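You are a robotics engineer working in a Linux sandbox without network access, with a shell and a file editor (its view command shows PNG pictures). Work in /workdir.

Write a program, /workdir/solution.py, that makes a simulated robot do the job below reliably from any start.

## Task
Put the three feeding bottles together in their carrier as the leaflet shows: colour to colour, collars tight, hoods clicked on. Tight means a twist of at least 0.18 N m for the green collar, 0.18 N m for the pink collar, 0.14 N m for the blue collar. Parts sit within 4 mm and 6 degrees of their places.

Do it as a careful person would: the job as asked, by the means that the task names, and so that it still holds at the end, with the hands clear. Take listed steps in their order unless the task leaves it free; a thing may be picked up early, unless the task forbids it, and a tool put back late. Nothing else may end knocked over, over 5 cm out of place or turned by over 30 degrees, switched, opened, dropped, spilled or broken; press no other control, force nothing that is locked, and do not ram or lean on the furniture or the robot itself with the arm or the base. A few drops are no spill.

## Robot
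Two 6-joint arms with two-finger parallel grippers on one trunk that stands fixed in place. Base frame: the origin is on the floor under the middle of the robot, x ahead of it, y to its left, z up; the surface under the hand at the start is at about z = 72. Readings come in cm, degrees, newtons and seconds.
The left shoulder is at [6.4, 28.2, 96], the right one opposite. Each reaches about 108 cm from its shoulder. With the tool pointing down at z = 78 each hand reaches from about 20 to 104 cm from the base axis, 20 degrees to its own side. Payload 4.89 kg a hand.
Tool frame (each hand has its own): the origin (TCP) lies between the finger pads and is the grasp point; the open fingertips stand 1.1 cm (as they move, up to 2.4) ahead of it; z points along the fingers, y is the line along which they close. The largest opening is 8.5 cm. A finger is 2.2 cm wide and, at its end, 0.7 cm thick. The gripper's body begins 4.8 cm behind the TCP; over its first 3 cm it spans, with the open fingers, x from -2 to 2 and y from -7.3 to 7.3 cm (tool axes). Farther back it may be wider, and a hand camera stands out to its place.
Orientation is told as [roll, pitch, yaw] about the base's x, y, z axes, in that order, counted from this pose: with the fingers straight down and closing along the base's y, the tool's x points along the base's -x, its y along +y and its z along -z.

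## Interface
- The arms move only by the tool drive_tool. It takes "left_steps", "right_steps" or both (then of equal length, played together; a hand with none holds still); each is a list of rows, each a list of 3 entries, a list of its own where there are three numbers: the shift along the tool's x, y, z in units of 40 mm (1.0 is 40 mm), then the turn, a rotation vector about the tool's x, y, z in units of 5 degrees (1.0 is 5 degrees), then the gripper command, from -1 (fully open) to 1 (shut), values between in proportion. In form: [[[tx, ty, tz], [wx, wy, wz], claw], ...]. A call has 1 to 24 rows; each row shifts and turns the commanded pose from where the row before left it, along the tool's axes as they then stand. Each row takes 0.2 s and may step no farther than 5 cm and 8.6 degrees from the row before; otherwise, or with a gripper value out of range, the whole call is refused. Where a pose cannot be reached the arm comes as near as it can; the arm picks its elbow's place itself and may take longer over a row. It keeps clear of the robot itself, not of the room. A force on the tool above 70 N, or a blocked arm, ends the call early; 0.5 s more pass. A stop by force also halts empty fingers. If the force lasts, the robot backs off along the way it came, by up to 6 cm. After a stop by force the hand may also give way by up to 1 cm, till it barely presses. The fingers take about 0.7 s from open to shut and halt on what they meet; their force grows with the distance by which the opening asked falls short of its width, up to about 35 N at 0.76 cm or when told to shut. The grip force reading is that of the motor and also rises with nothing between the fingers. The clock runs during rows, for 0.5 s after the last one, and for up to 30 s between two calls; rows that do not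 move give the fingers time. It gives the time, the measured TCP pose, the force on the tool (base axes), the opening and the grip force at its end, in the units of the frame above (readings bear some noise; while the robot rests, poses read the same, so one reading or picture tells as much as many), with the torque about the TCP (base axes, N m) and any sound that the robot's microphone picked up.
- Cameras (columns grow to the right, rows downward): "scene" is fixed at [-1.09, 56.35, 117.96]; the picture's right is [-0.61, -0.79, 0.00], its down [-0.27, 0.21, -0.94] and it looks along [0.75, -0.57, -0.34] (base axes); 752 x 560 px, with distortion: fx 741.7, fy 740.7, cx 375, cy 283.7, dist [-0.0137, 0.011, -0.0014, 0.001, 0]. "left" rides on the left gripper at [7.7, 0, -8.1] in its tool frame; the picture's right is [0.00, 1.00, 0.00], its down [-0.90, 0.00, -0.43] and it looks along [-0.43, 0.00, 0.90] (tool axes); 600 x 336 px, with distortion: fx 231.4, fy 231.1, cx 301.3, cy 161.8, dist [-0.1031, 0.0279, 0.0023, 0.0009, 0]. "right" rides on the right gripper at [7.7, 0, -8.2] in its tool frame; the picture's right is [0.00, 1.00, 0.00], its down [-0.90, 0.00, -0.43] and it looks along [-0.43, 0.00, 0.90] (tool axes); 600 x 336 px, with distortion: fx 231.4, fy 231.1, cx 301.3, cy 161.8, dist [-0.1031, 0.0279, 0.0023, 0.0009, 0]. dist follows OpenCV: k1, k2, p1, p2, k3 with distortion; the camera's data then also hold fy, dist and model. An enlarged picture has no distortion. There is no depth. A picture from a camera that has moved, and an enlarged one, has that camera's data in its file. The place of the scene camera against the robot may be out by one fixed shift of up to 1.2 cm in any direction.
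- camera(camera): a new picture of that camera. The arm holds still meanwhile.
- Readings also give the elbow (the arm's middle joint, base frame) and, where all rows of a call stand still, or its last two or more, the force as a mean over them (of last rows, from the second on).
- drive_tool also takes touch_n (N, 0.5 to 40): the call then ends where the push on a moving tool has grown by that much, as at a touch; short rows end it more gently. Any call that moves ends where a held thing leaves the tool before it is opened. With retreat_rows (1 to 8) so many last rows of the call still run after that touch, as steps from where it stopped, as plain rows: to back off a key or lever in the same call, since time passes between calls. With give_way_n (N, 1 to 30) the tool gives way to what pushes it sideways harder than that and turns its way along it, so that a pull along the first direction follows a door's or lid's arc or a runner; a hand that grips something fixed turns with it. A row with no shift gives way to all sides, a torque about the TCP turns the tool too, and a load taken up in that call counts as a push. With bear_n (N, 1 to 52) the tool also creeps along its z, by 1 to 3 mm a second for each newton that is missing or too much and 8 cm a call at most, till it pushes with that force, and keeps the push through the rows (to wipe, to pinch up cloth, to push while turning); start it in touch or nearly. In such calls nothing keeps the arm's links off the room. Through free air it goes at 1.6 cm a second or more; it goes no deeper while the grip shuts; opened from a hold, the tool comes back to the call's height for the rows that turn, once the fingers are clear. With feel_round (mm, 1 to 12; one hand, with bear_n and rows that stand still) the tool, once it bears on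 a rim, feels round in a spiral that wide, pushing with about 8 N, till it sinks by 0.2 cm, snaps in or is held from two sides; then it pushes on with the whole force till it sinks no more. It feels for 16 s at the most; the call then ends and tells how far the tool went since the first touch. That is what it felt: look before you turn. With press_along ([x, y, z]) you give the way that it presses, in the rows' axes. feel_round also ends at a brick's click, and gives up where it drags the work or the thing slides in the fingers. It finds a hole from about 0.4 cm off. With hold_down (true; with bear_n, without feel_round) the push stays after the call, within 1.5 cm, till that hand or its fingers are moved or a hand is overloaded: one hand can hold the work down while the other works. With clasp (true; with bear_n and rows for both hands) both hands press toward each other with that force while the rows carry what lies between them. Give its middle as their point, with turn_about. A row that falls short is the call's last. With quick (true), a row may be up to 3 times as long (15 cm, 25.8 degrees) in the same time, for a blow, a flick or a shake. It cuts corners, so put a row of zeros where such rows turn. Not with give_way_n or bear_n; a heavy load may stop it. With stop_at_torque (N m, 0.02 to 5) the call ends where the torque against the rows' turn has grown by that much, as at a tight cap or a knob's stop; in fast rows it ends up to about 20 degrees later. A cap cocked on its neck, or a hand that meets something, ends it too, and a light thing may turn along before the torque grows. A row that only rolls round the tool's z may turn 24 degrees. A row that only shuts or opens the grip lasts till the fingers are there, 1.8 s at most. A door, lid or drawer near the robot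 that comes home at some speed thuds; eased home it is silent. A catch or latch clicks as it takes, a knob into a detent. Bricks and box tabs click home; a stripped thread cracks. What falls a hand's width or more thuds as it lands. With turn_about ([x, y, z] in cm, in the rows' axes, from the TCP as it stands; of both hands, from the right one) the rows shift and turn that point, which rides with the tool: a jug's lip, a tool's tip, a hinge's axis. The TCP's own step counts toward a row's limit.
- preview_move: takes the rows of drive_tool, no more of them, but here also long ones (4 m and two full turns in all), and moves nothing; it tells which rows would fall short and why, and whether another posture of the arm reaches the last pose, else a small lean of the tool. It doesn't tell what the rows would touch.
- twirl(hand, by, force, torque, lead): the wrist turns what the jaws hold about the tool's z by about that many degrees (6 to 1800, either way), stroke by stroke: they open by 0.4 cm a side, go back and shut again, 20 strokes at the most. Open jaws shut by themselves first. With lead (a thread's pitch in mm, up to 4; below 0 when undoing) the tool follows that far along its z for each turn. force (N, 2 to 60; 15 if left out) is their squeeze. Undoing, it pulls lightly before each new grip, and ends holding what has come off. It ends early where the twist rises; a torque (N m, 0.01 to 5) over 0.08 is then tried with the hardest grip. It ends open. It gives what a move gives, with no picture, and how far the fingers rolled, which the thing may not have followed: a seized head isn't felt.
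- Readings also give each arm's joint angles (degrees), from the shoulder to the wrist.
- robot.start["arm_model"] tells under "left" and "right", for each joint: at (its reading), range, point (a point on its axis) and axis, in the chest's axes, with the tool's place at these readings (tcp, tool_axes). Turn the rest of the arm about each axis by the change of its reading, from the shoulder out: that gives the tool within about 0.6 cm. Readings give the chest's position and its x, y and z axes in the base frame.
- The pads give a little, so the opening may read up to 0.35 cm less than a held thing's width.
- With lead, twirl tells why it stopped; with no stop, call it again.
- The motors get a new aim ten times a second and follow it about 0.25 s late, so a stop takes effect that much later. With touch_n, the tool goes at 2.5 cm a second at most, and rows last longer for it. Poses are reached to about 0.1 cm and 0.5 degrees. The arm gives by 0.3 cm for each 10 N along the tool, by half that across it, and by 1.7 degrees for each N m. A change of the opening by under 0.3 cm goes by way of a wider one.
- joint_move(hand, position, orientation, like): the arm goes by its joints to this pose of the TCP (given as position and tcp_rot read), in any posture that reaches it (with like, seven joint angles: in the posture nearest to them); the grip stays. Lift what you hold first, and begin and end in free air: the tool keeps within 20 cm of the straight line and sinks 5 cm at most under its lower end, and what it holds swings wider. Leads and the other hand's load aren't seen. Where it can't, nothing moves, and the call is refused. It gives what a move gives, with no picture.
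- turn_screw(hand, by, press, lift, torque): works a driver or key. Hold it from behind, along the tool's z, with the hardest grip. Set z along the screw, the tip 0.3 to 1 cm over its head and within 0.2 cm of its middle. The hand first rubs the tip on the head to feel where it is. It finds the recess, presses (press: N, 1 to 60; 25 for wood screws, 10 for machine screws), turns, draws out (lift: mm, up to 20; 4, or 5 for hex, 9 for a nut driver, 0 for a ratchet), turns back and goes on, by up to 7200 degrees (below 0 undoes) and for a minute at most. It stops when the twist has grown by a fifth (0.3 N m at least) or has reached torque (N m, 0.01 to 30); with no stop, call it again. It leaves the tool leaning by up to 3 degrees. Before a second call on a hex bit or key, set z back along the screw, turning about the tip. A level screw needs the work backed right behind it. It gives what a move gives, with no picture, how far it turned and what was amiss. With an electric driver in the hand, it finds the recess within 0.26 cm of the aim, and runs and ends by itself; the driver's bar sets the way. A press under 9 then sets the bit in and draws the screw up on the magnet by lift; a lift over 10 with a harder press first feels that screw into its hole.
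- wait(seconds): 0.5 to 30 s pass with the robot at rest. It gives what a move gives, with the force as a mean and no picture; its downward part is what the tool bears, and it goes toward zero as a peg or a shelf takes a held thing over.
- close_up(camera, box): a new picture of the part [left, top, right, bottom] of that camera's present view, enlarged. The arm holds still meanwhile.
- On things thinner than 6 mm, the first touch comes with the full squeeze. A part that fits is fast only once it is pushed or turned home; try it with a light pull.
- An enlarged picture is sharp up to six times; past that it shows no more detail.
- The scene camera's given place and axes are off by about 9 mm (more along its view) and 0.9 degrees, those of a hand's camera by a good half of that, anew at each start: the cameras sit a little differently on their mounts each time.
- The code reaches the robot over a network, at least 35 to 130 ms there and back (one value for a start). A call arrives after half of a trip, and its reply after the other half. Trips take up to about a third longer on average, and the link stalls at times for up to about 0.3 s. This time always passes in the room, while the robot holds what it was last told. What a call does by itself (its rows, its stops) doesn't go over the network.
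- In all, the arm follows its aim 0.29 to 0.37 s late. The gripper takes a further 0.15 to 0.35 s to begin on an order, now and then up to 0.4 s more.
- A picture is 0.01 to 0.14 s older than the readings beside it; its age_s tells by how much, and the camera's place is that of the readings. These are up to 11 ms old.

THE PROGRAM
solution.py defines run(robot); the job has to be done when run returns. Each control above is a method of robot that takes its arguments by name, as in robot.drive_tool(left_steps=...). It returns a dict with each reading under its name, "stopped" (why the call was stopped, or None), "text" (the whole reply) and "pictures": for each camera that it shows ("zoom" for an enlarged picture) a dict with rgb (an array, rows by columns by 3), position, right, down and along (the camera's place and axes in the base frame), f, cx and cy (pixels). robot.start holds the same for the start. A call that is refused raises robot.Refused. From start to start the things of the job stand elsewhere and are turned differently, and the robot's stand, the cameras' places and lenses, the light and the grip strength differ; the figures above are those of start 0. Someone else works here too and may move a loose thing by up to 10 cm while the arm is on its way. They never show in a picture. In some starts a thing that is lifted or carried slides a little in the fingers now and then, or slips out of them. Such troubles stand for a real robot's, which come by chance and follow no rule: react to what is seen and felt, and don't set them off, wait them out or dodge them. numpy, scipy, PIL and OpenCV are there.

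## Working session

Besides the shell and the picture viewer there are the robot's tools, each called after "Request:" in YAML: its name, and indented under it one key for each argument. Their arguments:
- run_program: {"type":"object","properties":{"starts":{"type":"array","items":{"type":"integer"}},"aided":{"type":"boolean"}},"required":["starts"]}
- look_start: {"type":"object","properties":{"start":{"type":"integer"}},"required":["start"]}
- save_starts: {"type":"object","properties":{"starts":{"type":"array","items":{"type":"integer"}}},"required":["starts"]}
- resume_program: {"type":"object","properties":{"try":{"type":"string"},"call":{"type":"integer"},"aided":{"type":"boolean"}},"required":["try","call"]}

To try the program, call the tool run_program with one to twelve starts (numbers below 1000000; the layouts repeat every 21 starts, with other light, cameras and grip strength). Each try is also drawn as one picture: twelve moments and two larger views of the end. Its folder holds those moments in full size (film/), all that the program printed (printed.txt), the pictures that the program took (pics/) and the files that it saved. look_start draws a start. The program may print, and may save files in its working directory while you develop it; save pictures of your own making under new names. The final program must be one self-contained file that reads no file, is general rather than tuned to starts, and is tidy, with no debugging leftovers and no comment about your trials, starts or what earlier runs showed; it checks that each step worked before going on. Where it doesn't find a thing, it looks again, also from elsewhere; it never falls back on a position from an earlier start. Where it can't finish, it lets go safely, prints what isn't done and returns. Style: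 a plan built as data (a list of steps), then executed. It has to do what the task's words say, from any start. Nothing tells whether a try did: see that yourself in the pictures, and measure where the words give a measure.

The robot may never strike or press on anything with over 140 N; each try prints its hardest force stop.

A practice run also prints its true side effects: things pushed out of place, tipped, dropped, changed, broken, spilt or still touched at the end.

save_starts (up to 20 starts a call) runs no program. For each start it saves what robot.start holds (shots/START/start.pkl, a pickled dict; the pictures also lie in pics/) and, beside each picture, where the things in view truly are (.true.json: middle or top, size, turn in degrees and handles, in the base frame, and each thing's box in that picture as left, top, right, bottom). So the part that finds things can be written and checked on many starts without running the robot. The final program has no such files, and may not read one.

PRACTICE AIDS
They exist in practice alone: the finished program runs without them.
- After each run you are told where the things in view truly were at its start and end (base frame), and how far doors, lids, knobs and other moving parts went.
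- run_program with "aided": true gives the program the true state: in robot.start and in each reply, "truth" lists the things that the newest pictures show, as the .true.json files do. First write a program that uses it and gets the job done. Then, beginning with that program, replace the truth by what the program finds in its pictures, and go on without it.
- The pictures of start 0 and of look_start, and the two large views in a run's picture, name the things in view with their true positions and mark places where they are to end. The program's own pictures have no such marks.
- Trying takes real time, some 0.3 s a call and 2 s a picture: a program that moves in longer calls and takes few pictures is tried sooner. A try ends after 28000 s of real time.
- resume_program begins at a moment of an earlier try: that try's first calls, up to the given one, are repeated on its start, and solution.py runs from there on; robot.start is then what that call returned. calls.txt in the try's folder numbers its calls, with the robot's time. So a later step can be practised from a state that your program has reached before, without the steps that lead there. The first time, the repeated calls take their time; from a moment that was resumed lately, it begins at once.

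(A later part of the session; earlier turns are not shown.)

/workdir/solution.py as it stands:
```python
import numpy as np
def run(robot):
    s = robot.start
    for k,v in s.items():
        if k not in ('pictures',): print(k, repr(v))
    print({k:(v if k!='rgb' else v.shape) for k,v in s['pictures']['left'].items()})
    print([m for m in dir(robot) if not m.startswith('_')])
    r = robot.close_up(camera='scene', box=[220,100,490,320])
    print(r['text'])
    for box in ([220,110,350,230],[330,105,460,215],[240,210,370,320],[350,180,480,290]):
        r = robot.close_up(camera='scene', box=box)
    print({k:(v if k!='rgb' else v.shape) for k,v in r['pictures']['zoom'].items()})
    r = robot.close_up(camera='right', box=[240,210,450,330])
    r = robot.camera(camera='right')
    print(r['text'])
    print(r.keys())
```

View /workdir/dev/m_a0.png

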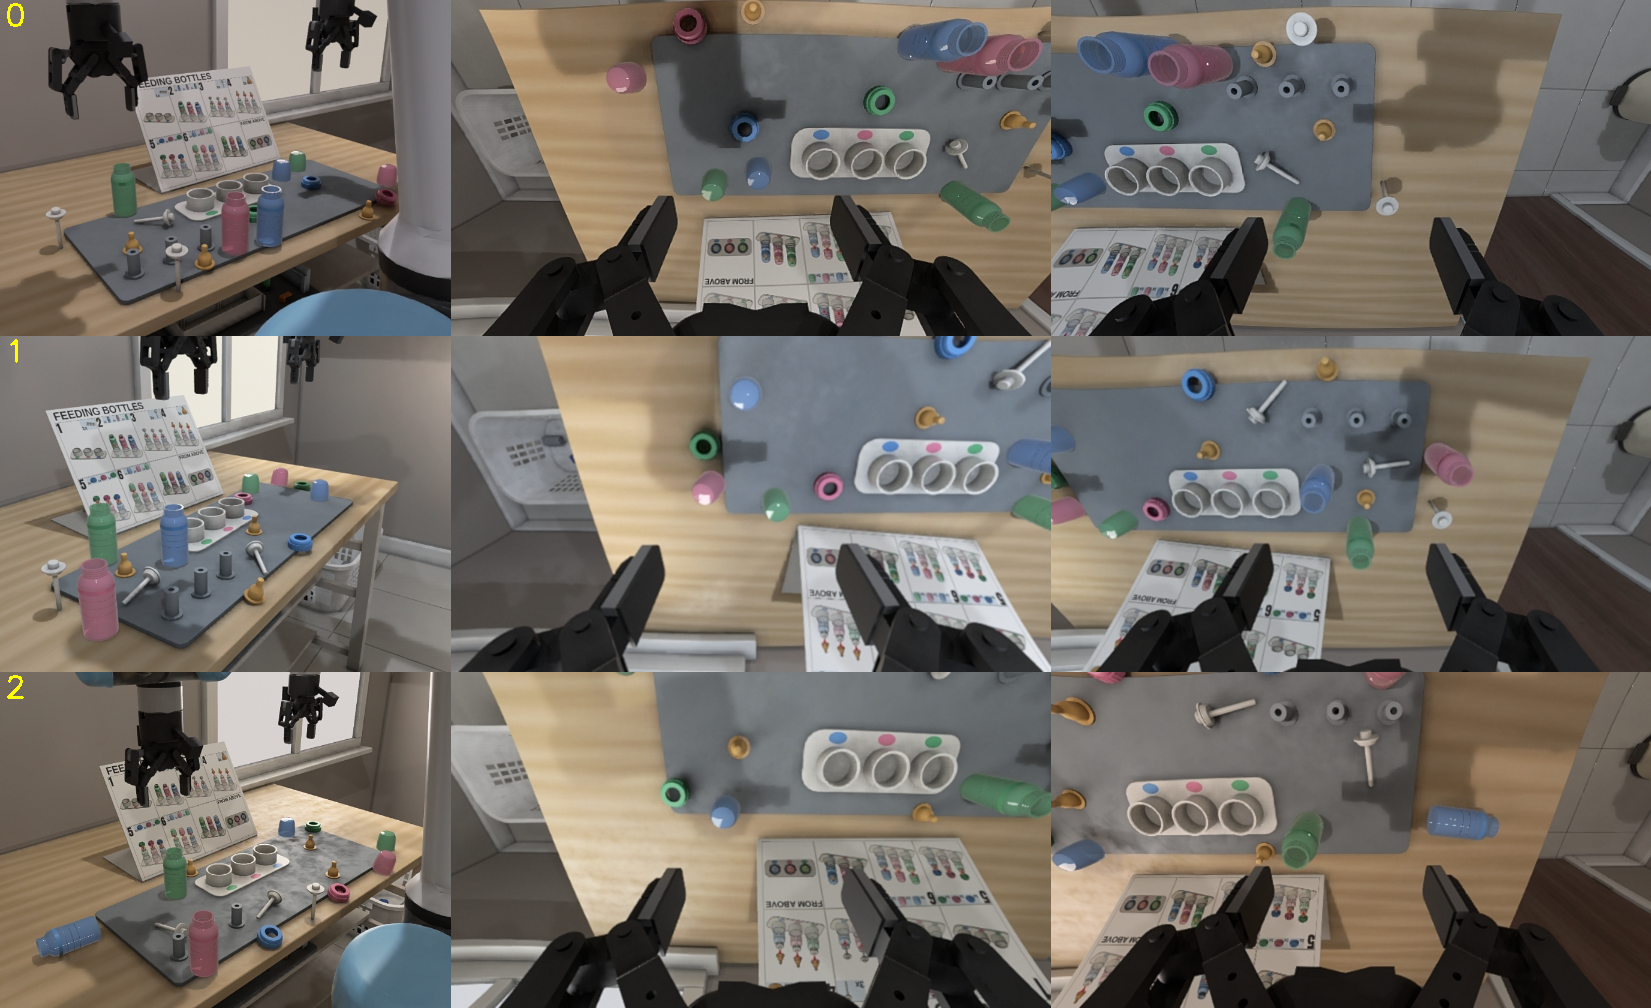

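View /workdir/dev/m_a1.png

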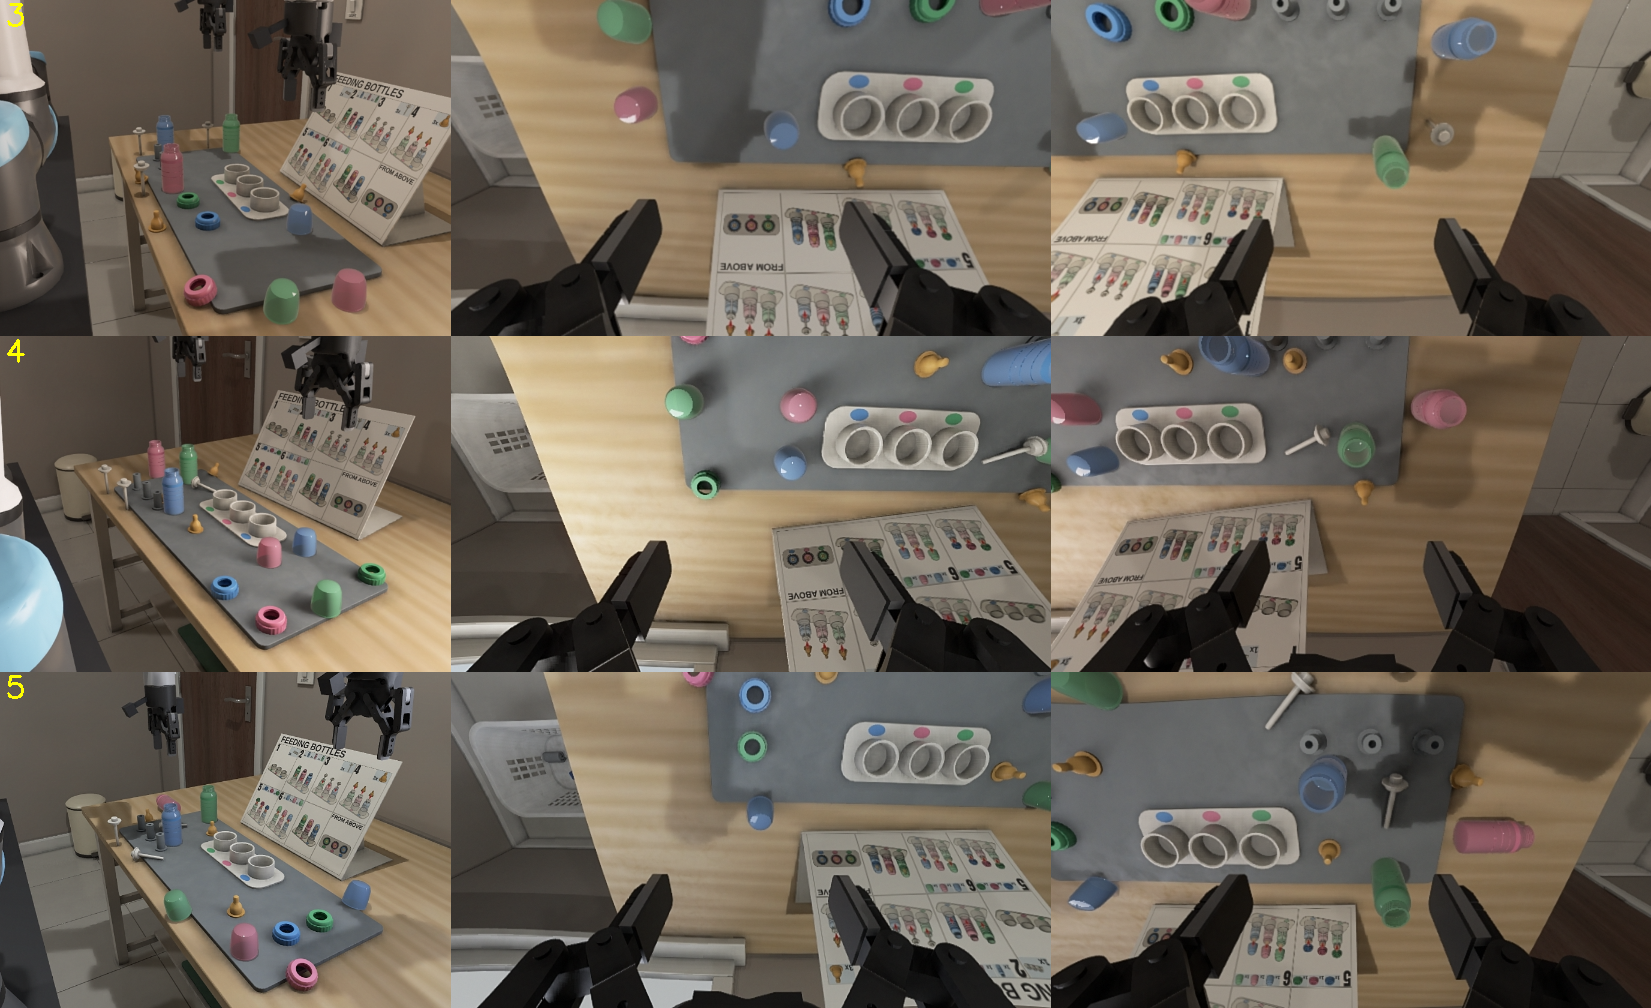

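View /workdir/dev/m_b0.png

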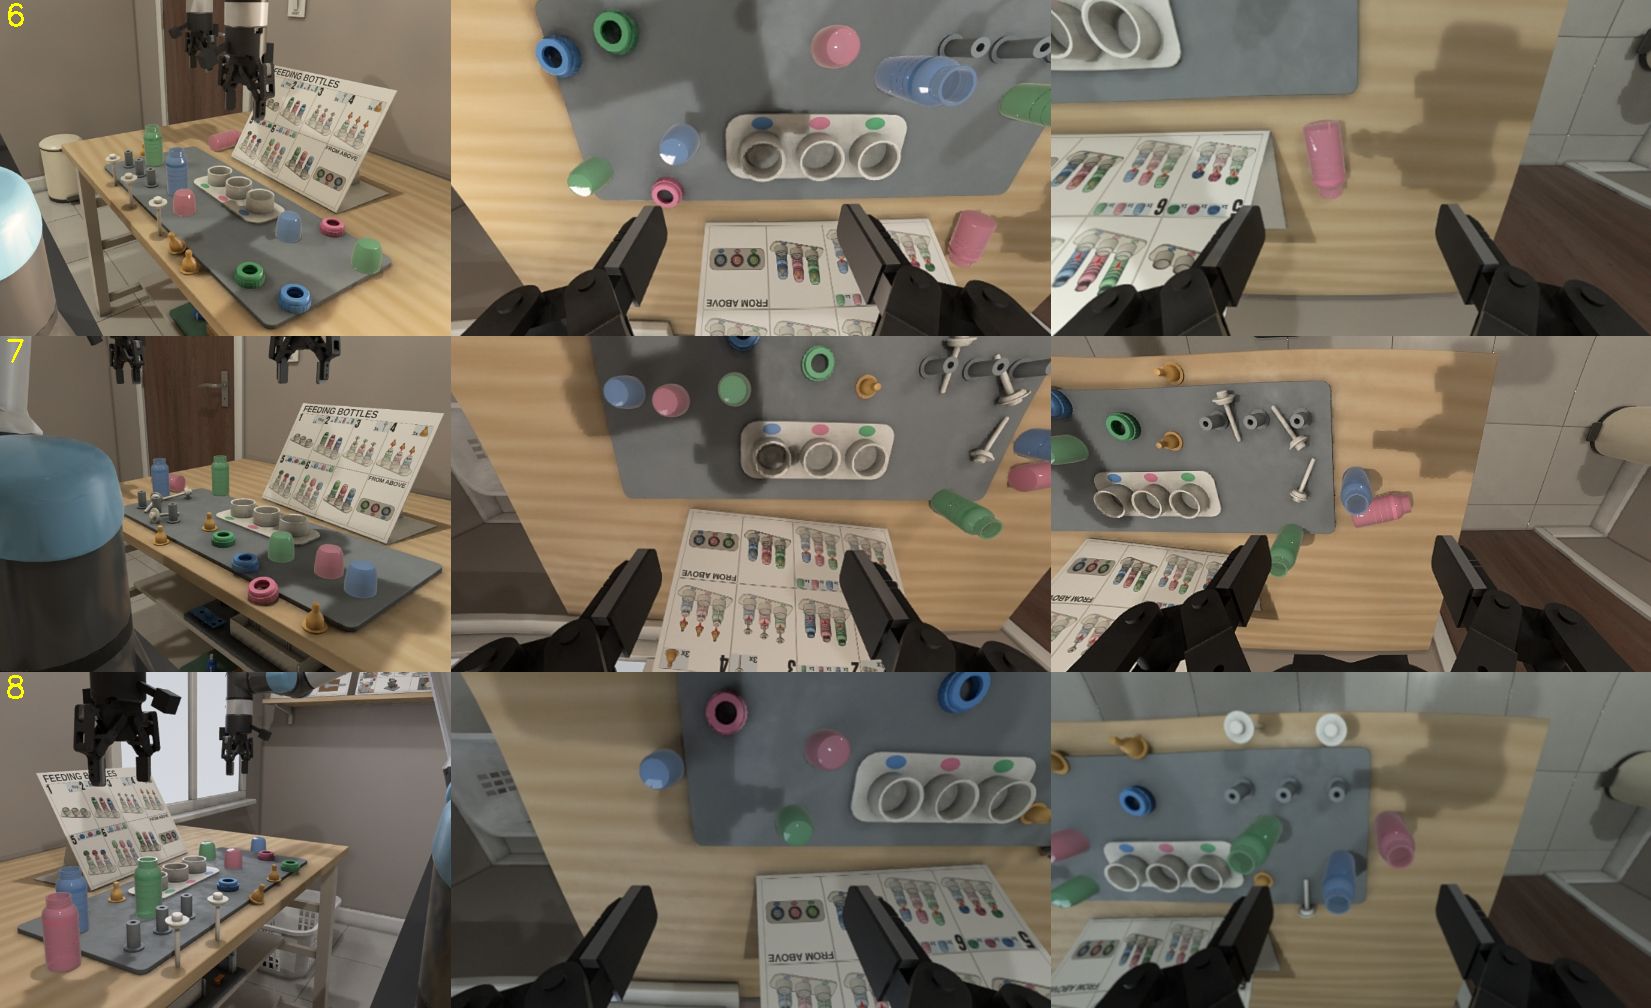

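View /workdir/dev/m_b1.png

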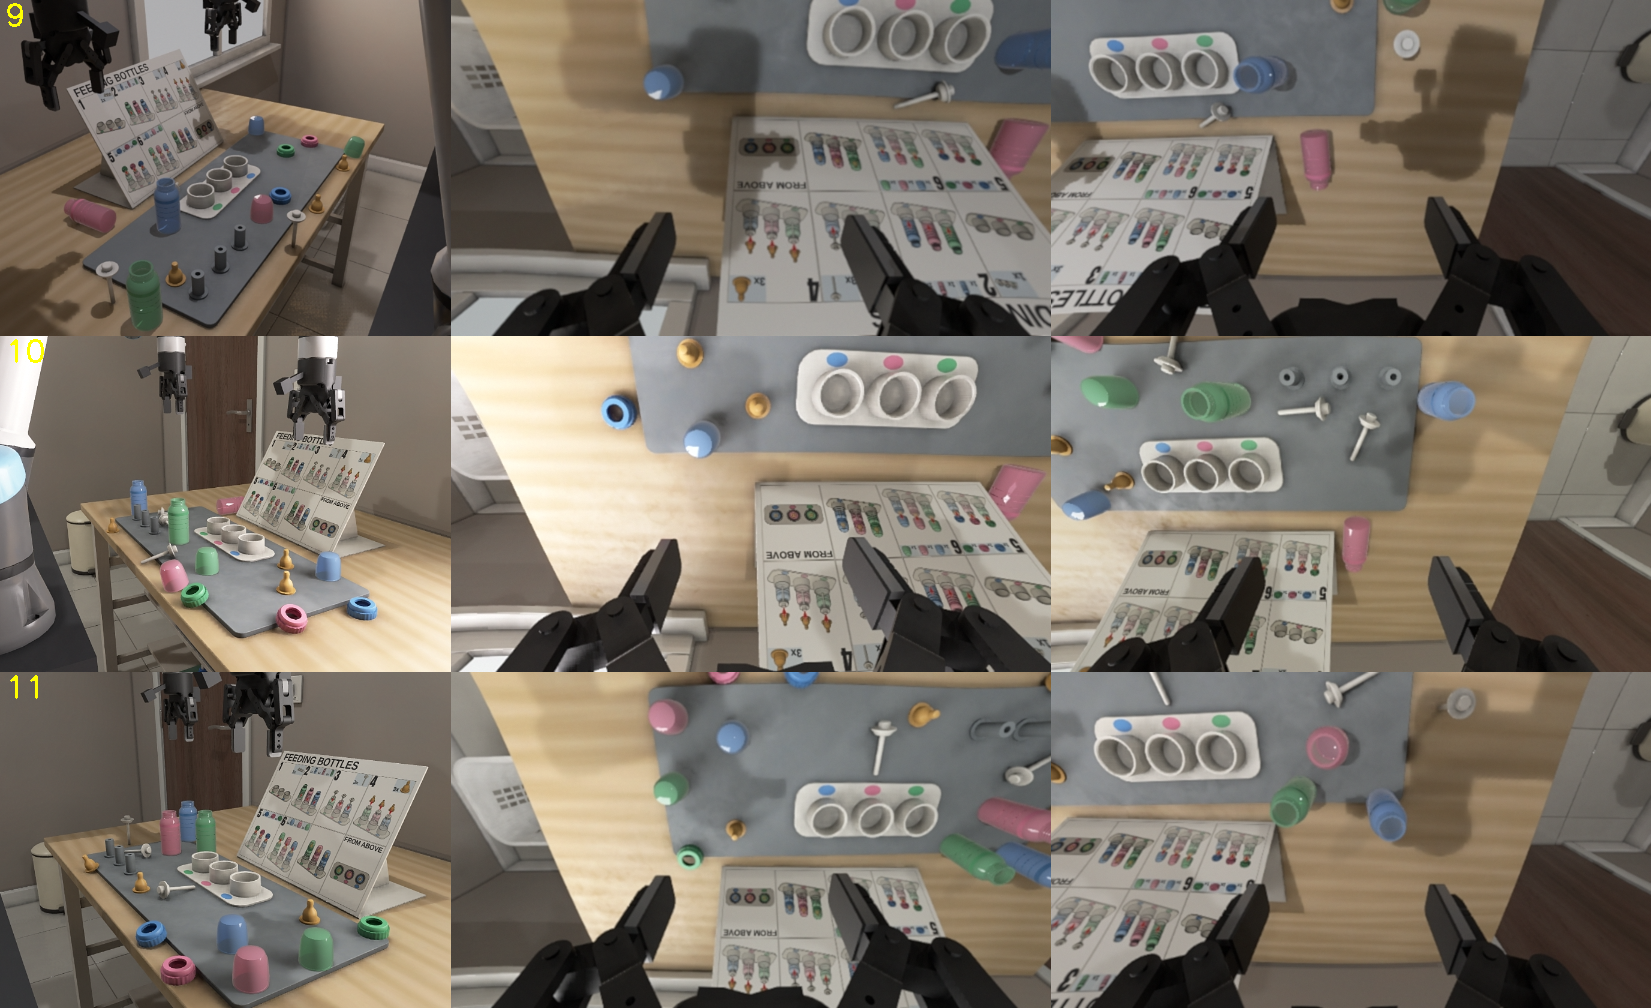

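View /workdir/dev/m_c0.png

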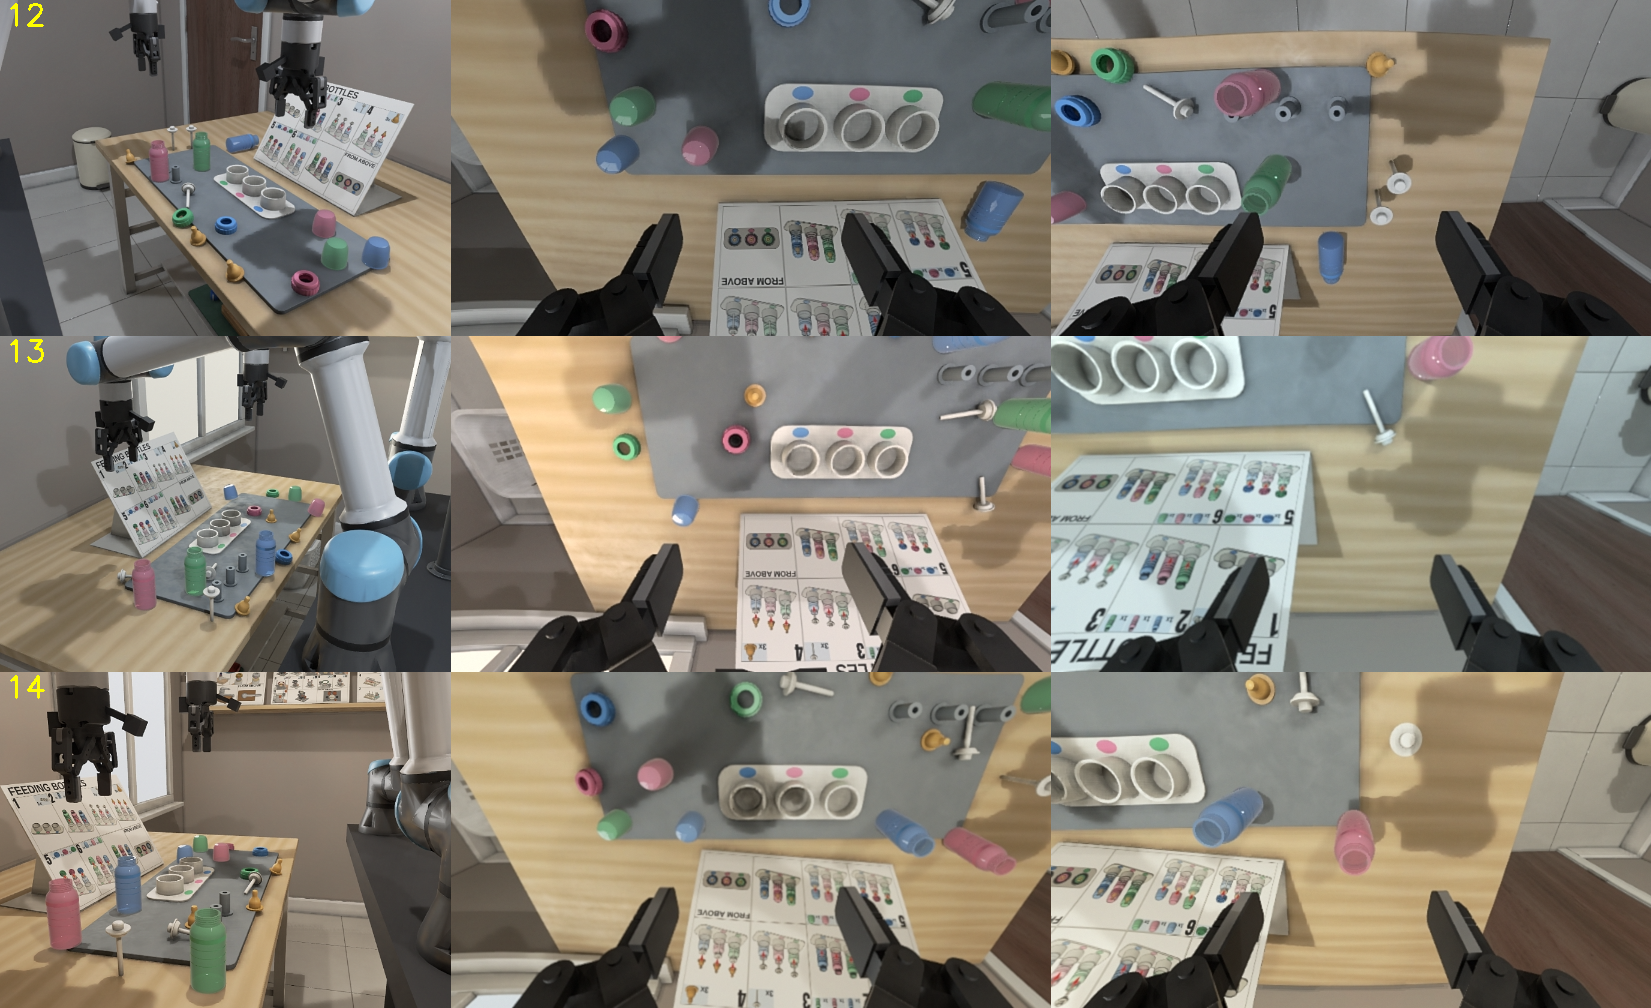

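View /workdir/dev/m_c1.png

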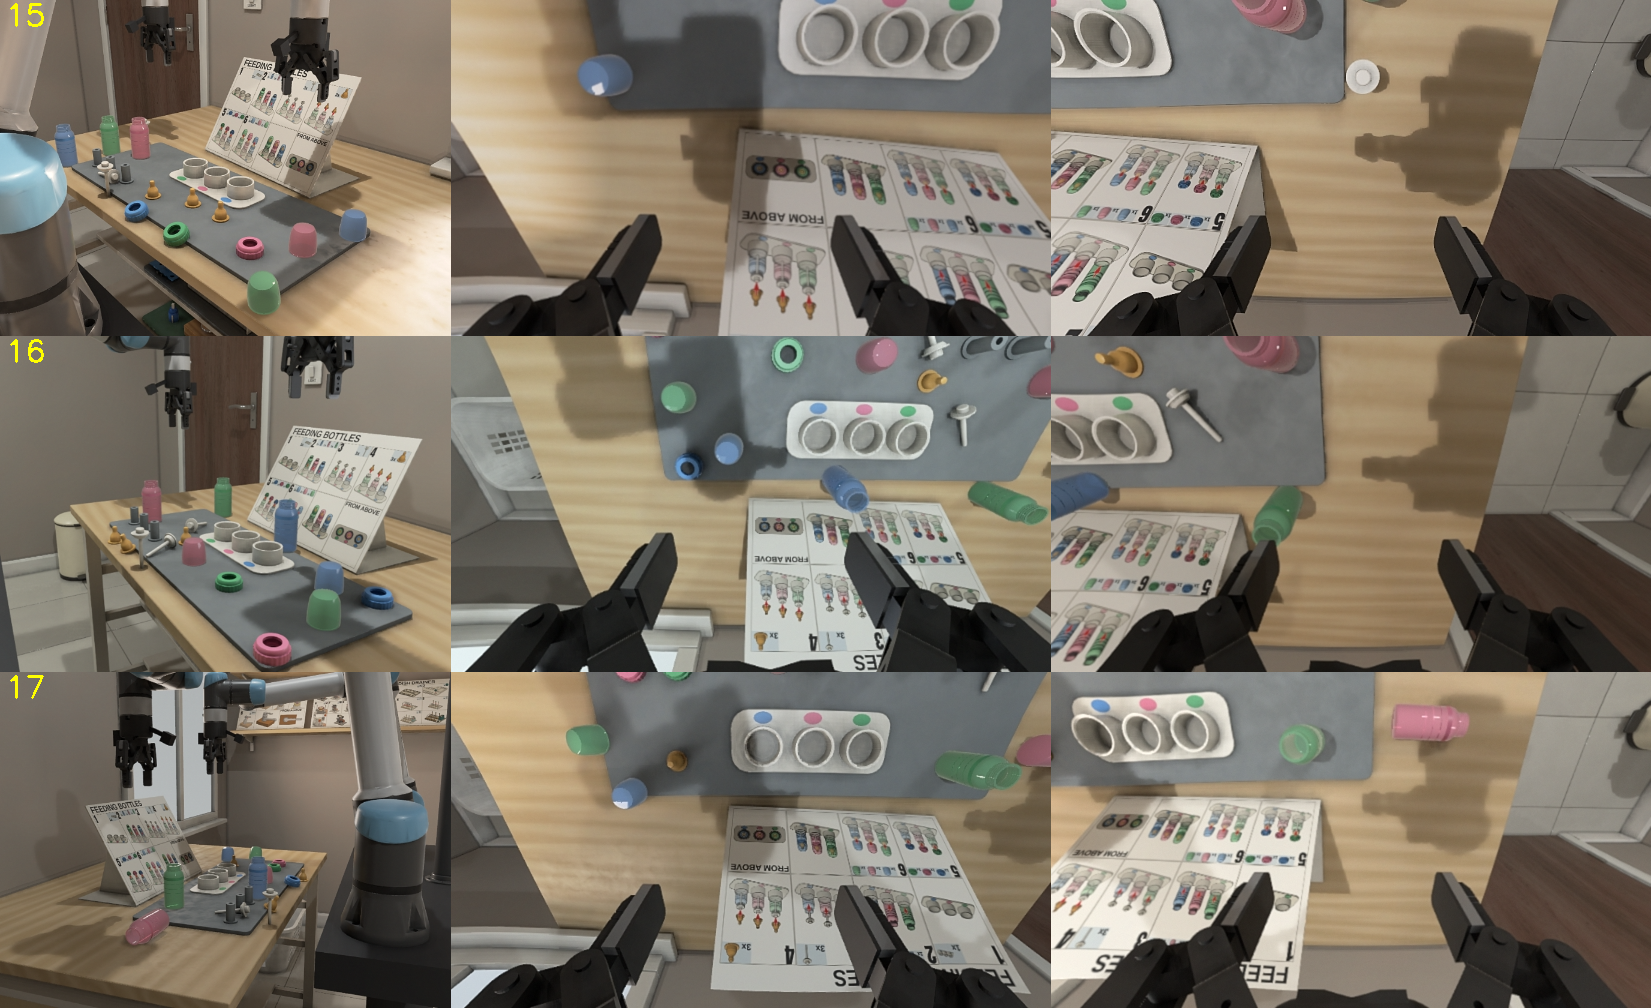

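View /workdir/dev/m_c2.png

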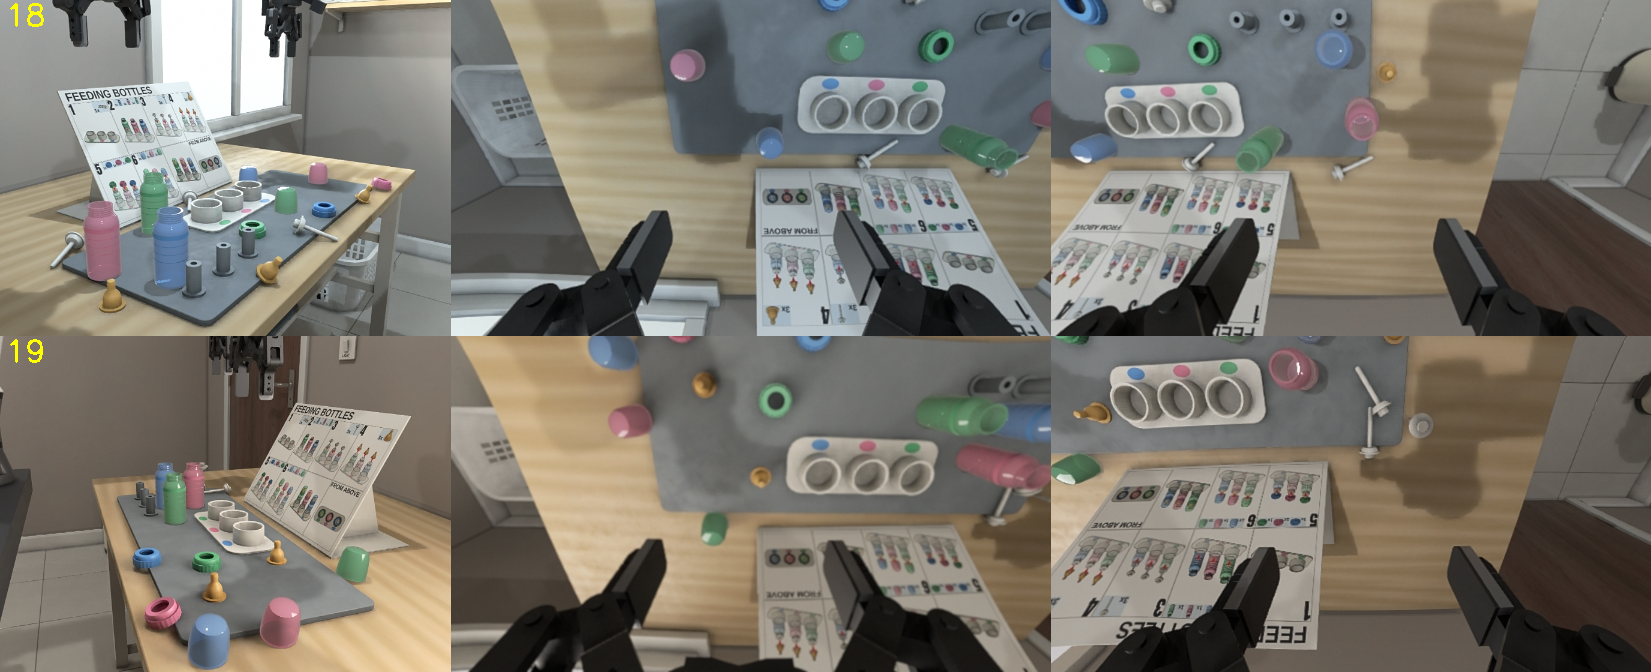

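```bash
cd /workdir
cat > dev/lib0.py <<'EOF'
import numpy as np, time, pickle
from scipy.spatial.transform import Rotation as Rot
R0=np.diag([-1.,1,-1])
def rpy2R(r): return Rot.from_euler('xyz',r,degrees=True).as_matrix()@R0
def R2rpy(R): return Rot.from_matrix(R@R0).as_euler('xyz',degrees=True)
class Bot:
    def __init__(s,robot):
        s.r=robot; s.last=robot.start; s.g={'left':-1.,'right':-1.}; s.truth=robot.start.get('truth')
    def up(s,r):
        if 'left_position' in r: s.last=r
        if r.get('truth'): s.truth=r['truth']
        return r
    def pose(s,h): return np.array(s.last[h+'_position']),rpy2R(s.last[h+'_tcp_rot'])
    def rows(s,h,p,R,g,step=4.,ang=8.):
        p0,Ra=s.pose(h); p=np.array(p,float)
        rv=Rot.from_matrix(Ra.T@R).as_rotvec()
        n=int(max(1,np.ceil(np.linalg.norm(p-p0)/step),np.ceil(np.degrees(np.linalg.norm(rv))/ang)))
        out=[]
        for i in range(n):
            Ri=Ra@Rot.from_rotvec(rv*i/n).as_matrix()
            out.append([list(map(float,Ri.T@(p-p0)/n/4)),list(map(float,np.degrees(rv)/n/5)),float(g)])
        return out
    def move(s,h,p,R=None,g=None,step=4.,ang=8.,verbose=True,**kw):
        if R is None: R=s.pose(h)[1]
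        elif np.shape(R)==(3,): R=rpy2R(R)
        if g is not None: s.g[h]=g
        rows=s.rows(h,p,R,s.g[h],step,ang)
        for k in range(0,len(rows),24):
            t=time.time()
            r=s.up(s.r.drive_tool(**{h+'_steps':rows[k:k+24]},**kw))
            if verbose: s.say(h,r,'move %s n=%d rt=%.1f'%(np.round(p,2),len(rows),time.time()-t))
            if r['stopped']: break
        return r
    def grip(s,h,g,n=1,**kw):
        s.g[h]=g
        r=s.up(s.r.drive_tool(**{h+'_steps':[[[0,0,0],[0,0,0],float(g)]]*n},**kw)); s.say(h,r,'grip %.2f'%g); return r
    def say(s,h,r,tag=''):
        extra=[l for l in r['text'].split('\n') if not l.startswith(('left_','right_','chest','time'))]
        print(tag,'| t',r['time'],r[h+'_position'],r[h+'_tcp_rot'],'F',r[h+'_ft_force'],'M',r[h+'_moment'],'gap',r[h+'_finger_gap'],r[h+'_grasp_force'],r['stopped'] or '',extra or '')
    def zoom(s,cam,pic,P,half):
        d=np.array(P)-pic['position']; z=d@pic['along']
        u=pic['cx']+pic['f']*(d@pic['right'])/z; v=pic['cy']+pic['f']*(d@pic['down'])/z
        H,W=pic['rgb'].shape[:2]; hh=max(pic['f']*half/z,H/12); hw=hh*W/H
        u=np.clip(u,hw,W-hw); v=np.clip(v,hh,H-hh)
        return s.up(s.r.close_up(camera=cam,box=[int(u-hw),int(v-hh),int(u+hw),int(v+hh)]))
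def gap2g(w): return 1-2*w/8.5
EOF
cat > dev/e1.py <<'EOF'
def run(robot):
    b=Bot(robot)
    sc=robot.start['pictures']['scene']
    for P,h in (([52.2,24.6,76.3],5),([54.8,17.5,75],2.5),([55.8,9.8,78.6],6.5),([68.7,-25,74],3),([77.2,-22.6,75.5],3),([73.9,5,75],5)):
        t=time.time(); b.zoom('scene',sc,P,h); print('zoom',time.time()-t)
    r=b.move('left',[60,25,100],[0,0,0]); print(r.keys(), r['pictures'].keys() if r.get('pictures') else None); print(r['text'])
    b.move('left',[60,25,100],[0,0,30])
    b.move('left',[60,25,100],[0,0,0],g=0)
    b.grip('left',0.5); b.grip('left',1); b.grip('left',-1)
    b.move('right',[74,-3,90],[0,0,0])
    t=time.time(); r=b.up(robot.camera(camera='right')); print('cam',time.time()-t)
    pic=r['pictures']['right']
    b.zoom('right',pic,[74,-3,76],6)
    b.zoom('right',pic,[63.7,-1.7,74],3.5)
    b.move('right',[60,-25,85],[0,0,0])
    r=b.up(robot.camera(camera='right'));pic=r['pictures']['right']
    b.zoom('right',pic,[68.7,-25,74],3.5)
    r=robot.preview_move(right_steps=[[[-20,0,0],[0,0,0],-1]]); print(r)
    print(b.up(robot.wait(seconds=1))['text'])
EOF
cat dev/lib0.py dev/e1.py > solution.py
```

```text
(no output)
```

Request:
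run_program:
  starts: [0]
  aided: true

```text
start 0: the program ran to its end; ended at 16 s after 21 calls; force stops 0; side effects: none; picture: runs/003_start0/film.png
truly, at the start (base frame, cm): green feeding bottle middle [82.6, 19.9, 78.6], turned 83.0 degrees; vent tube middle [52.2, 24.6, 76.3], turned -26.0 degrees; teat middle [66.7, 25.9, 75.0], turned -141.0 degrees; pink feeding bottle middle [55.8, 9.8, 78.6], turned -91.0 degrees; vent tube middle [77.4, 36.1, 76.3], turned 42.0 degrees; teat middle [50.3, -23.6, 74.0], turned -12.0 degrees; blue feeding bottle middle [54.2, 2.5, 78.6], turned -173.0 degrees; vent tube middle [73.9, 17.5, 74.2], turned -30.0 degrees; teat middle [54.8, 17.5, 75.0], turned 16.0 degrees; green collar middle [63.7, -1.7, 74.0], turned -62.0 degrees; green hood middle [79.7, -31.0, 75.5], turned -24.0 degrees; pink collar middle [52.3, -33.3, 73.7], turned -177.0 degrees; pink hood middle [59.8, -44.6, 74.5], turned 59.0 degrees; blue collar middle [68.7, -25.0, 74.0], turned 150.0 degrees; blue hood middle [77.2, -22.6, 75.5], turned -29.0 degrees; bottle carrier middle [73.9, -3.0, 74.9], turned -90.0 degrees
truly, at the end (base frame, cm): green feeding bottle middle [82.6, 19.9, 78.6], turned 83.0 degrees; vent tube middle [52.2, 24.6, 76.3], turned -26.0 degrees; teat middle [66.7, 25.9, 75.0], turned -141.0 degrees; pink feeding bottle middle [55.8, 9.8, 78.6], turned -91.0 degrees; vent tube middle [77.4, 36.1, 76.3], turned 42.0 degrees; teat middle [50.3, -23.6, 74.0], turned -12.0 degrees; blue feeding bottle middle [54.2, 2.5, 78.6], turned -173.0 degrees; vent tube middle [73.9, 17.5, 74.2], turned -30.0 degrees; teat middle [54.8, 17.5, 75.0], turned 16.0 degrees; green collar middle [63.7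, -1.7, 74.0], turned -62.0 degrees; green hood middle [79.7, -31.0, 75.5], turned -24.0 degrees; pink collar middle [52.3, -33.3, 73.7], turned -177.0 degrees; pink hood middle [59.8, -44.6, 74.5], turned 59.0 degrees; blue collar middle [68.7, -25.0, 74.0], turned 150.0 degrees; blue hood middle [77.2, -22.6, 75.5], turned -29.0 degrees; grey draining board middle [68.5, -3.0, 74.7], turned -90.0 degrees
0, 77.0]}, {'name': 'pink feeding bottle', 'centre': [55.8, 9.8, 78.6], 'size': [5.2, 5.2, 11.2], 'yaw': -91.0, 'tilt': 0, 'foot_top_z': [73.0, 84.2]}, {'name': 'vent tube', 'centre': [77.4, 36.1, 76.3], 'size': [3.6, 3.6, 8.7], 'yaw': 42.0, 'tilt': 0, 'foot_top_z': [72.0, 80.7]}, {'name': 'teat', 'centre': [50.3, -23.6, 74.0], 'size': [3.6, 3.6, 4.0], 'yaw': -12.0, 'tilt': 0, 'foot_top_z': [72.0, 76.0]}, {'name': 'blue feeding bottle', 'centre': [54.2, 2.5, 78.6], 'size': [5.2, 5.2, 11.2], 'yaw': -173.0, 'tilt': 0, 'foot_top_z': [73.0, 84.2]}, {'name': 'vent tube', 'centre': [73.9, 17.5, 74.2], 'size': [3.6, 3.6, 8.7], 'yaw': -30.0, 'tilt': 79, 'foot_top_z': [70.8, 77.5]}, {'name': 'teat', 'centre': [54.8, 17.5, 75.0], 'size': [3.6, 3.6, 4.0], 'yaw': 16.0, 'tilt': 0, 'foot_top_z': [73.0, 77.0]}, {'name': 'green collar', 'centre': [63.7, -1.7, 74.0], 'size': [5.1, 5.1, 2.0], 'yaw': -62.0, 'tilt': 0, 'foot_top_z': [73.0, 75.0]}, {'name': 'green hood', 'centre': [79.7, -31.0, 75.5], 'size': [5.1, 5.1, 5.0], 'yaw': -24.0, 'tilt': 0, 'foot_top_z': [73.0, 78.0]}, {'name': 'pink collar', 'centre': [52.3, -33.3, 73.7], 'size': [5.1, 5.1, 2.0], 'yaw': -177.0, 'tilt': 16, 'foot_top_z': [72.0, 75.4]}, {'name': 'pink hood', 'centre': [59.8, -44.6, 74.5], 'size': [5.1, 5.1, 5.0], 'yaw': 59.0, 'tilt': 0, 'foot_top_z': [72.0, 77.0]}, {'name': 'blue collar', 'centre': [68.7, -25.0, 74.0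], 'size': [5.1, 5.1, 2.0], 'yaw': 150.0, 'tilt': 0, 'foot_top_z': [73.0, 75.0]}, {'name': 'blue hood', 'centre': [77.2, -22.6, 75.5], 'size': [5.1, 5.1, 5.0], 'yaw': -29.0, 'tilt': 0, 'foot_top_z': [73.0, 78.0]}, {'name': 'grey draining board', 'centre': [68.5, -3.0, 74.7], 'size': [74.0, 30.0, 5.5], 'yaw': -90.0, 'tilt': 0, 'foot_top_z': [72.0, 77.5]}], 'pictures': {}}
time: 15.6
left_position: [59.98, 24.98, 99.97]
left_tcp_rot: [0.0, 0.0, 0.1]
left_ft_force: [1.0, -0.3, 0.2]
left_mean force: [0.3, -0.04, -0.17]
left_moment: [0.0, 0.0, 0.05]
left_finger_gap: 8.56
left_grasp_force: 0.0
left_joint angles: [3.8, 11.1, 0.0, 99.1, 110.2, 90.0, 3.9]
left_elbow: [14.07, 40.83, 137.54]
right_position: [60.09, -24.83, 84.98]
right_tcp_rot: [0.0, 0.0, 0.0]
right_ft_force: [0.2, 0.5, -0.6]
right_mean force: [0.09, 0.2, 0.04]
right_moment: [0.02, 0.0, -0.01]
right_finger_gap: 8.5
right_grasp_force: 0.0
right_joint angles: [4.0, 22.1, 0.0, 109.9, 132.0, 90.0, 4.0]
right_elbow: [21.75, -40.27, 135.34]
chest position: [-0.01, 0.0, 95.99]
chest axes: [[1.0, 0.0, 0.0], [0.0, 1.0, 0.0], [0.0, 0.0, 1.0]]
```

```bash
cd /workdir; d=$(ls -d runs/* | tail -1); echo $d; cut -c1-600 $d/printed.txt; ls $d/pics | grep png
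```

```text
runs/003_start0
zoom 0.7567667961120605
zoom 0.5909423828125
zoom 0.5763592720031738
zoom 0.5086550712585449
zoom 0.54372239112854
zoom 0.5518174171447754
move [ 60  25 100] n=2 rt=0.5 | t 1.6 [59.99, 24.97, 100.04] [0.1, 0.0, 0.0] F [-0.3, -0.1, -0.1] M [0.02, -0.02, -0.02] gap 8.5 0.0  ["left joints allow a turn about the tool's z of: [170.0, -170.0]"]
dict_keys(['stopped', 'text', 'time', 'left_position', 'left_tcp_rot', 'left_ft_force', 'left_moment', 'left_finger_gap', 'left_grasp_force', 'left_joint angles', 'left_elbow', 'right_position', 'right_tcp_rot', 'right_ft_force', 'right_moment', 'right_finger_gap', 'right_grasp_force', 'right_joint angles', 'right_elbow', "left joints allow a turn about the tool's z of", 'chest position', 'chest axes', 'truth', 'pictures']) None
time: 1.6
left_position: [59.99, 24.97, 100.04]
left_tcp_rot: [0.1, 0.0, 0.0]
left_ft_force: [-0.3, -0.1, -0.1]
left_moment: [0.02, -0.02, -0.02]
left_finger_gap: 8.5
left_grasp_force: 0.0
left_joint angles: [3.8, 11.1, 0.0, 99.0, 110.1, 90.1, 3.9]
left_elbow: [14.2, 40.59, 137.71]
right_position: [64.37, -23.7, 104.13]
right_tcp_rot: [0.0, 0.0, 0.0]
right_ft_force: [-0.3, 0.1, 0.5]
right_moment: [-0.04, -0.01, 0.06]
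right_finger_gap: 8.5
right_grasp_force: 0.0
right_joint angles: [4.8, 15.6, 0.0, 87.0, 102.6, 90.0, 4.8]
right_elbow: [17.83, -40.24, 136.73]
left joints allow a turn about the tool's z of: [170.0, -170.0]
chest position: [-0.02, 0.0, 95.99]
chest axes: [[1.0, 0.0, 0.0001], [0.0, 1.0, 0.0], [-0.0001, 0.0, 1.0]]
move [ 60  25 100] n=4 rt=0.6 | t 3.1 [60.02, 25.12, 100.03] [0.0, 0.0, 29.9] F [0.3, -1.0, -0.3] M [0.03, 0.0, 0.0] gap 8.5 0.0  ["left joints allow a turn about the tool's z of: [200.0, -140.0]"]
move [ 60  25 100] n=4 rt=0.6 | t 4.7 [59.96, 24.93, 99.93] [0.0, 0.0, 0.1] F [-0.5, -0.7, 0.7] M [0.0, -0.01, -0.01] gap 4.24 0.0  ["left joints allow a turn about the tool's z of: [170.0, -170.0]"]
grip 0.50 | t 6.0 [59.96, 24.93, 99.93] [0.0, 0.0, 0.1] F [-0.2, -0.3, -0.6] M [0.03, 0.01, 0.0] gap 2.1 0.1  ["left joints allow a turn about the tool's z of: [170.0, -170.0]"]
grip 1.00 | t 7.3 [59.96, 24.93, 99.93] [0.0, 0.0, 0.1] F [-0.4, -0.1, -0.4] M [-0.03, -0.02, 0.0] gap 0.0 26.3  ["left joints allow a turn about the tool's z of: [170.0, -170.0]"]
grip -1.00 | t 9.3 [59.96, 24.93, 99.93] [0.0, 0.0, 0.1] F [0.9, 0.6, -0.7] M [0.03, 0.01, 0.02] gap 8.56 0.2  ["left joints allow a turn about the tool's z of: [170.0, -170.0]"]
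move [74 -3 90] n=7 rt=0.9 | t 11.6 [73.92, -3.02, 89.97] [-0.1, 0.1, 0.0] F [0.1, -0.3, -0.1] M [0.03, 0.02, 0.0] gap 8.5 0.1  ["right joints allow a turn about the tool's z of: [150.0, -190.0]"]
cam 0.7196290493011475
move [ 60 -25  85] n=7 rt=0.8 | t 13.9 [60.09, -24.84, 84.98] [0.1, -0.1, 0.0] F [-0.3, -0.6, -0.3] M [0.01, -0.01, 0.0] gap 8.5 0.0  ["right joints allow a turn about the tool's z of: [170.0, -180.0]"]
{'stopped': None, 'text': 'right hand would fall short: row 1 (row 1: joint 3 at its end (1 is at the shoulder); short by 43.9 cm and 0.0 degrees; no clear posture reaches the last pose from here)', 'right hand would fall short': 'row 1 (row 1: joint 3 at its end (1 is at the shoulder); short by 43.9 cm and 0.0 degrees; no clear posture reaches the last pose from here)', 'truth': [{'name': 'green feeding bottle', 'centre': [82.6, 19.9, 78.6], 'size': [5.2, 5.2, 11.2], 'yaw': 83.0, 'tilt': 0, 'foot_top_z': [73.0, 84.2]}, {'name': 'vent tube', 'centre': [52.2, 24.6, 76.3], 'size': [3.6, 3.6, 8.7
time: 15.6
left_position: [59.98, 24.98, 99.97]
left_tcp_rot: [0.0, 0.0, 0.1]
left_ft_force: [1.0, -0.3, 0.2]
left_mean force: [0.3, -0.04, -0.17]
left_moment: [0.0, 0.0, 0.05]
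left_finger_gap: 8.56
left_grasp_force: 0.0
left_joint angles: [3.8, 11.1, 0.0, 99.1, 110.2, 90.0, 3.9]
left_elbow: [14.07, 40.83, 137.54]
right_position: [60.09, -24.83, 84.98]
right_tcp_rot: [0.0, 0.0, 0.0]
right_ft_force: [0.2, 0.5, -0.6]
right_mean force: [0.09, 0.2, 0.04]
right_moment: [0.02, 0.0, -0.01]
right_finger_gap: 8.5
right_grasp_force: 0.0
right_joint angles: [4.0, 22.1, 0.0, 109.9, 132.0, 90.0, 4.0]
right_elbow: [21.75, -40.27, 135.34]
chest position: [-0.01, 0.0, 95.99]
chest axes: [[1.0, 0.0, 0.0], [0.0, 1.0, 0.0], [0.0, 0.0, 1.0]]
000_left.png
000_right.png
000_scene.png
001_zoom.png
002_zoom.png
003_zoom.png
004_zoom.png
005_zoom.png
006_zoom.png
016_right.png
017_zoom.png
018_zoom.png
020_right.png
021_zoom.png
```

```bash
cd /workdir; cat > dev/mt.py <<'EOF'
import sys,cv2,numpy as np
# usage: mt.py out cols width files...
out,cols,w=sys.argv[1],int(sys.argv[2]),int(sys.argv[3])
ims=[]
for f in sys.argv[4:]:
    im=cv2.imread(f); h=int(im.shape[0]*w/im.shape[1]); im=cv2.resize(im,(w,h),interpolation=cv2.INTER_AREA)
    cv2.putText(im,f.split('/')[-1][:-4],(3,14),0,0.45,(0,255,255),1); ims.append(im)
rows=[]
for k in range(0,len(ims),cols):
    r=ims[k:k+cols]; H=max(i.shape[0] for i in r)
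    r=[np.pad(i,((0,H-i.shape[0]),(0,0),(0,0))) for i in r]+[np.zeros((H,w,3),np.uint8)]*(cols-len(r))
    rows.append(np.hstack(r))
cv2.imwrite(out,np.vstack(rows))
EOF
p=runs/003_start0/pics; python3 dev/mt.py dev/o.png 3 560 $p/00[1-6]_zoom.png $p/01[78]_zoom.png $p/021_zoom.png; cat $p/017_zoom.json $p/016_right.json
```

```text
{"position": [66.16, -3.08, 98.07], "right": [0.0001, 1.0, -0.0006], "down": [0.9028, 0.0002, 0.43], "along": [0.43, -0.0005, -0.9028], "f": 622.8, "cx": 299.9, "cy": 234.9, "age_s": 0.035}{"position": [66.16, -3.08, 98.07], "right": [0.0001, 1.0, -0.0008], "down": [0.9028, 0.0003, 0.43], "along": [0.43, -0.0007, -0.9028], "f": 231.4, "cx": 301.3, "cy": 161.8, "fy": 231.1, "dist": [-0.1031, 0.0279, 0.0023, 0.0009, 0], "model": "radial", "age_s": 0.042}
```

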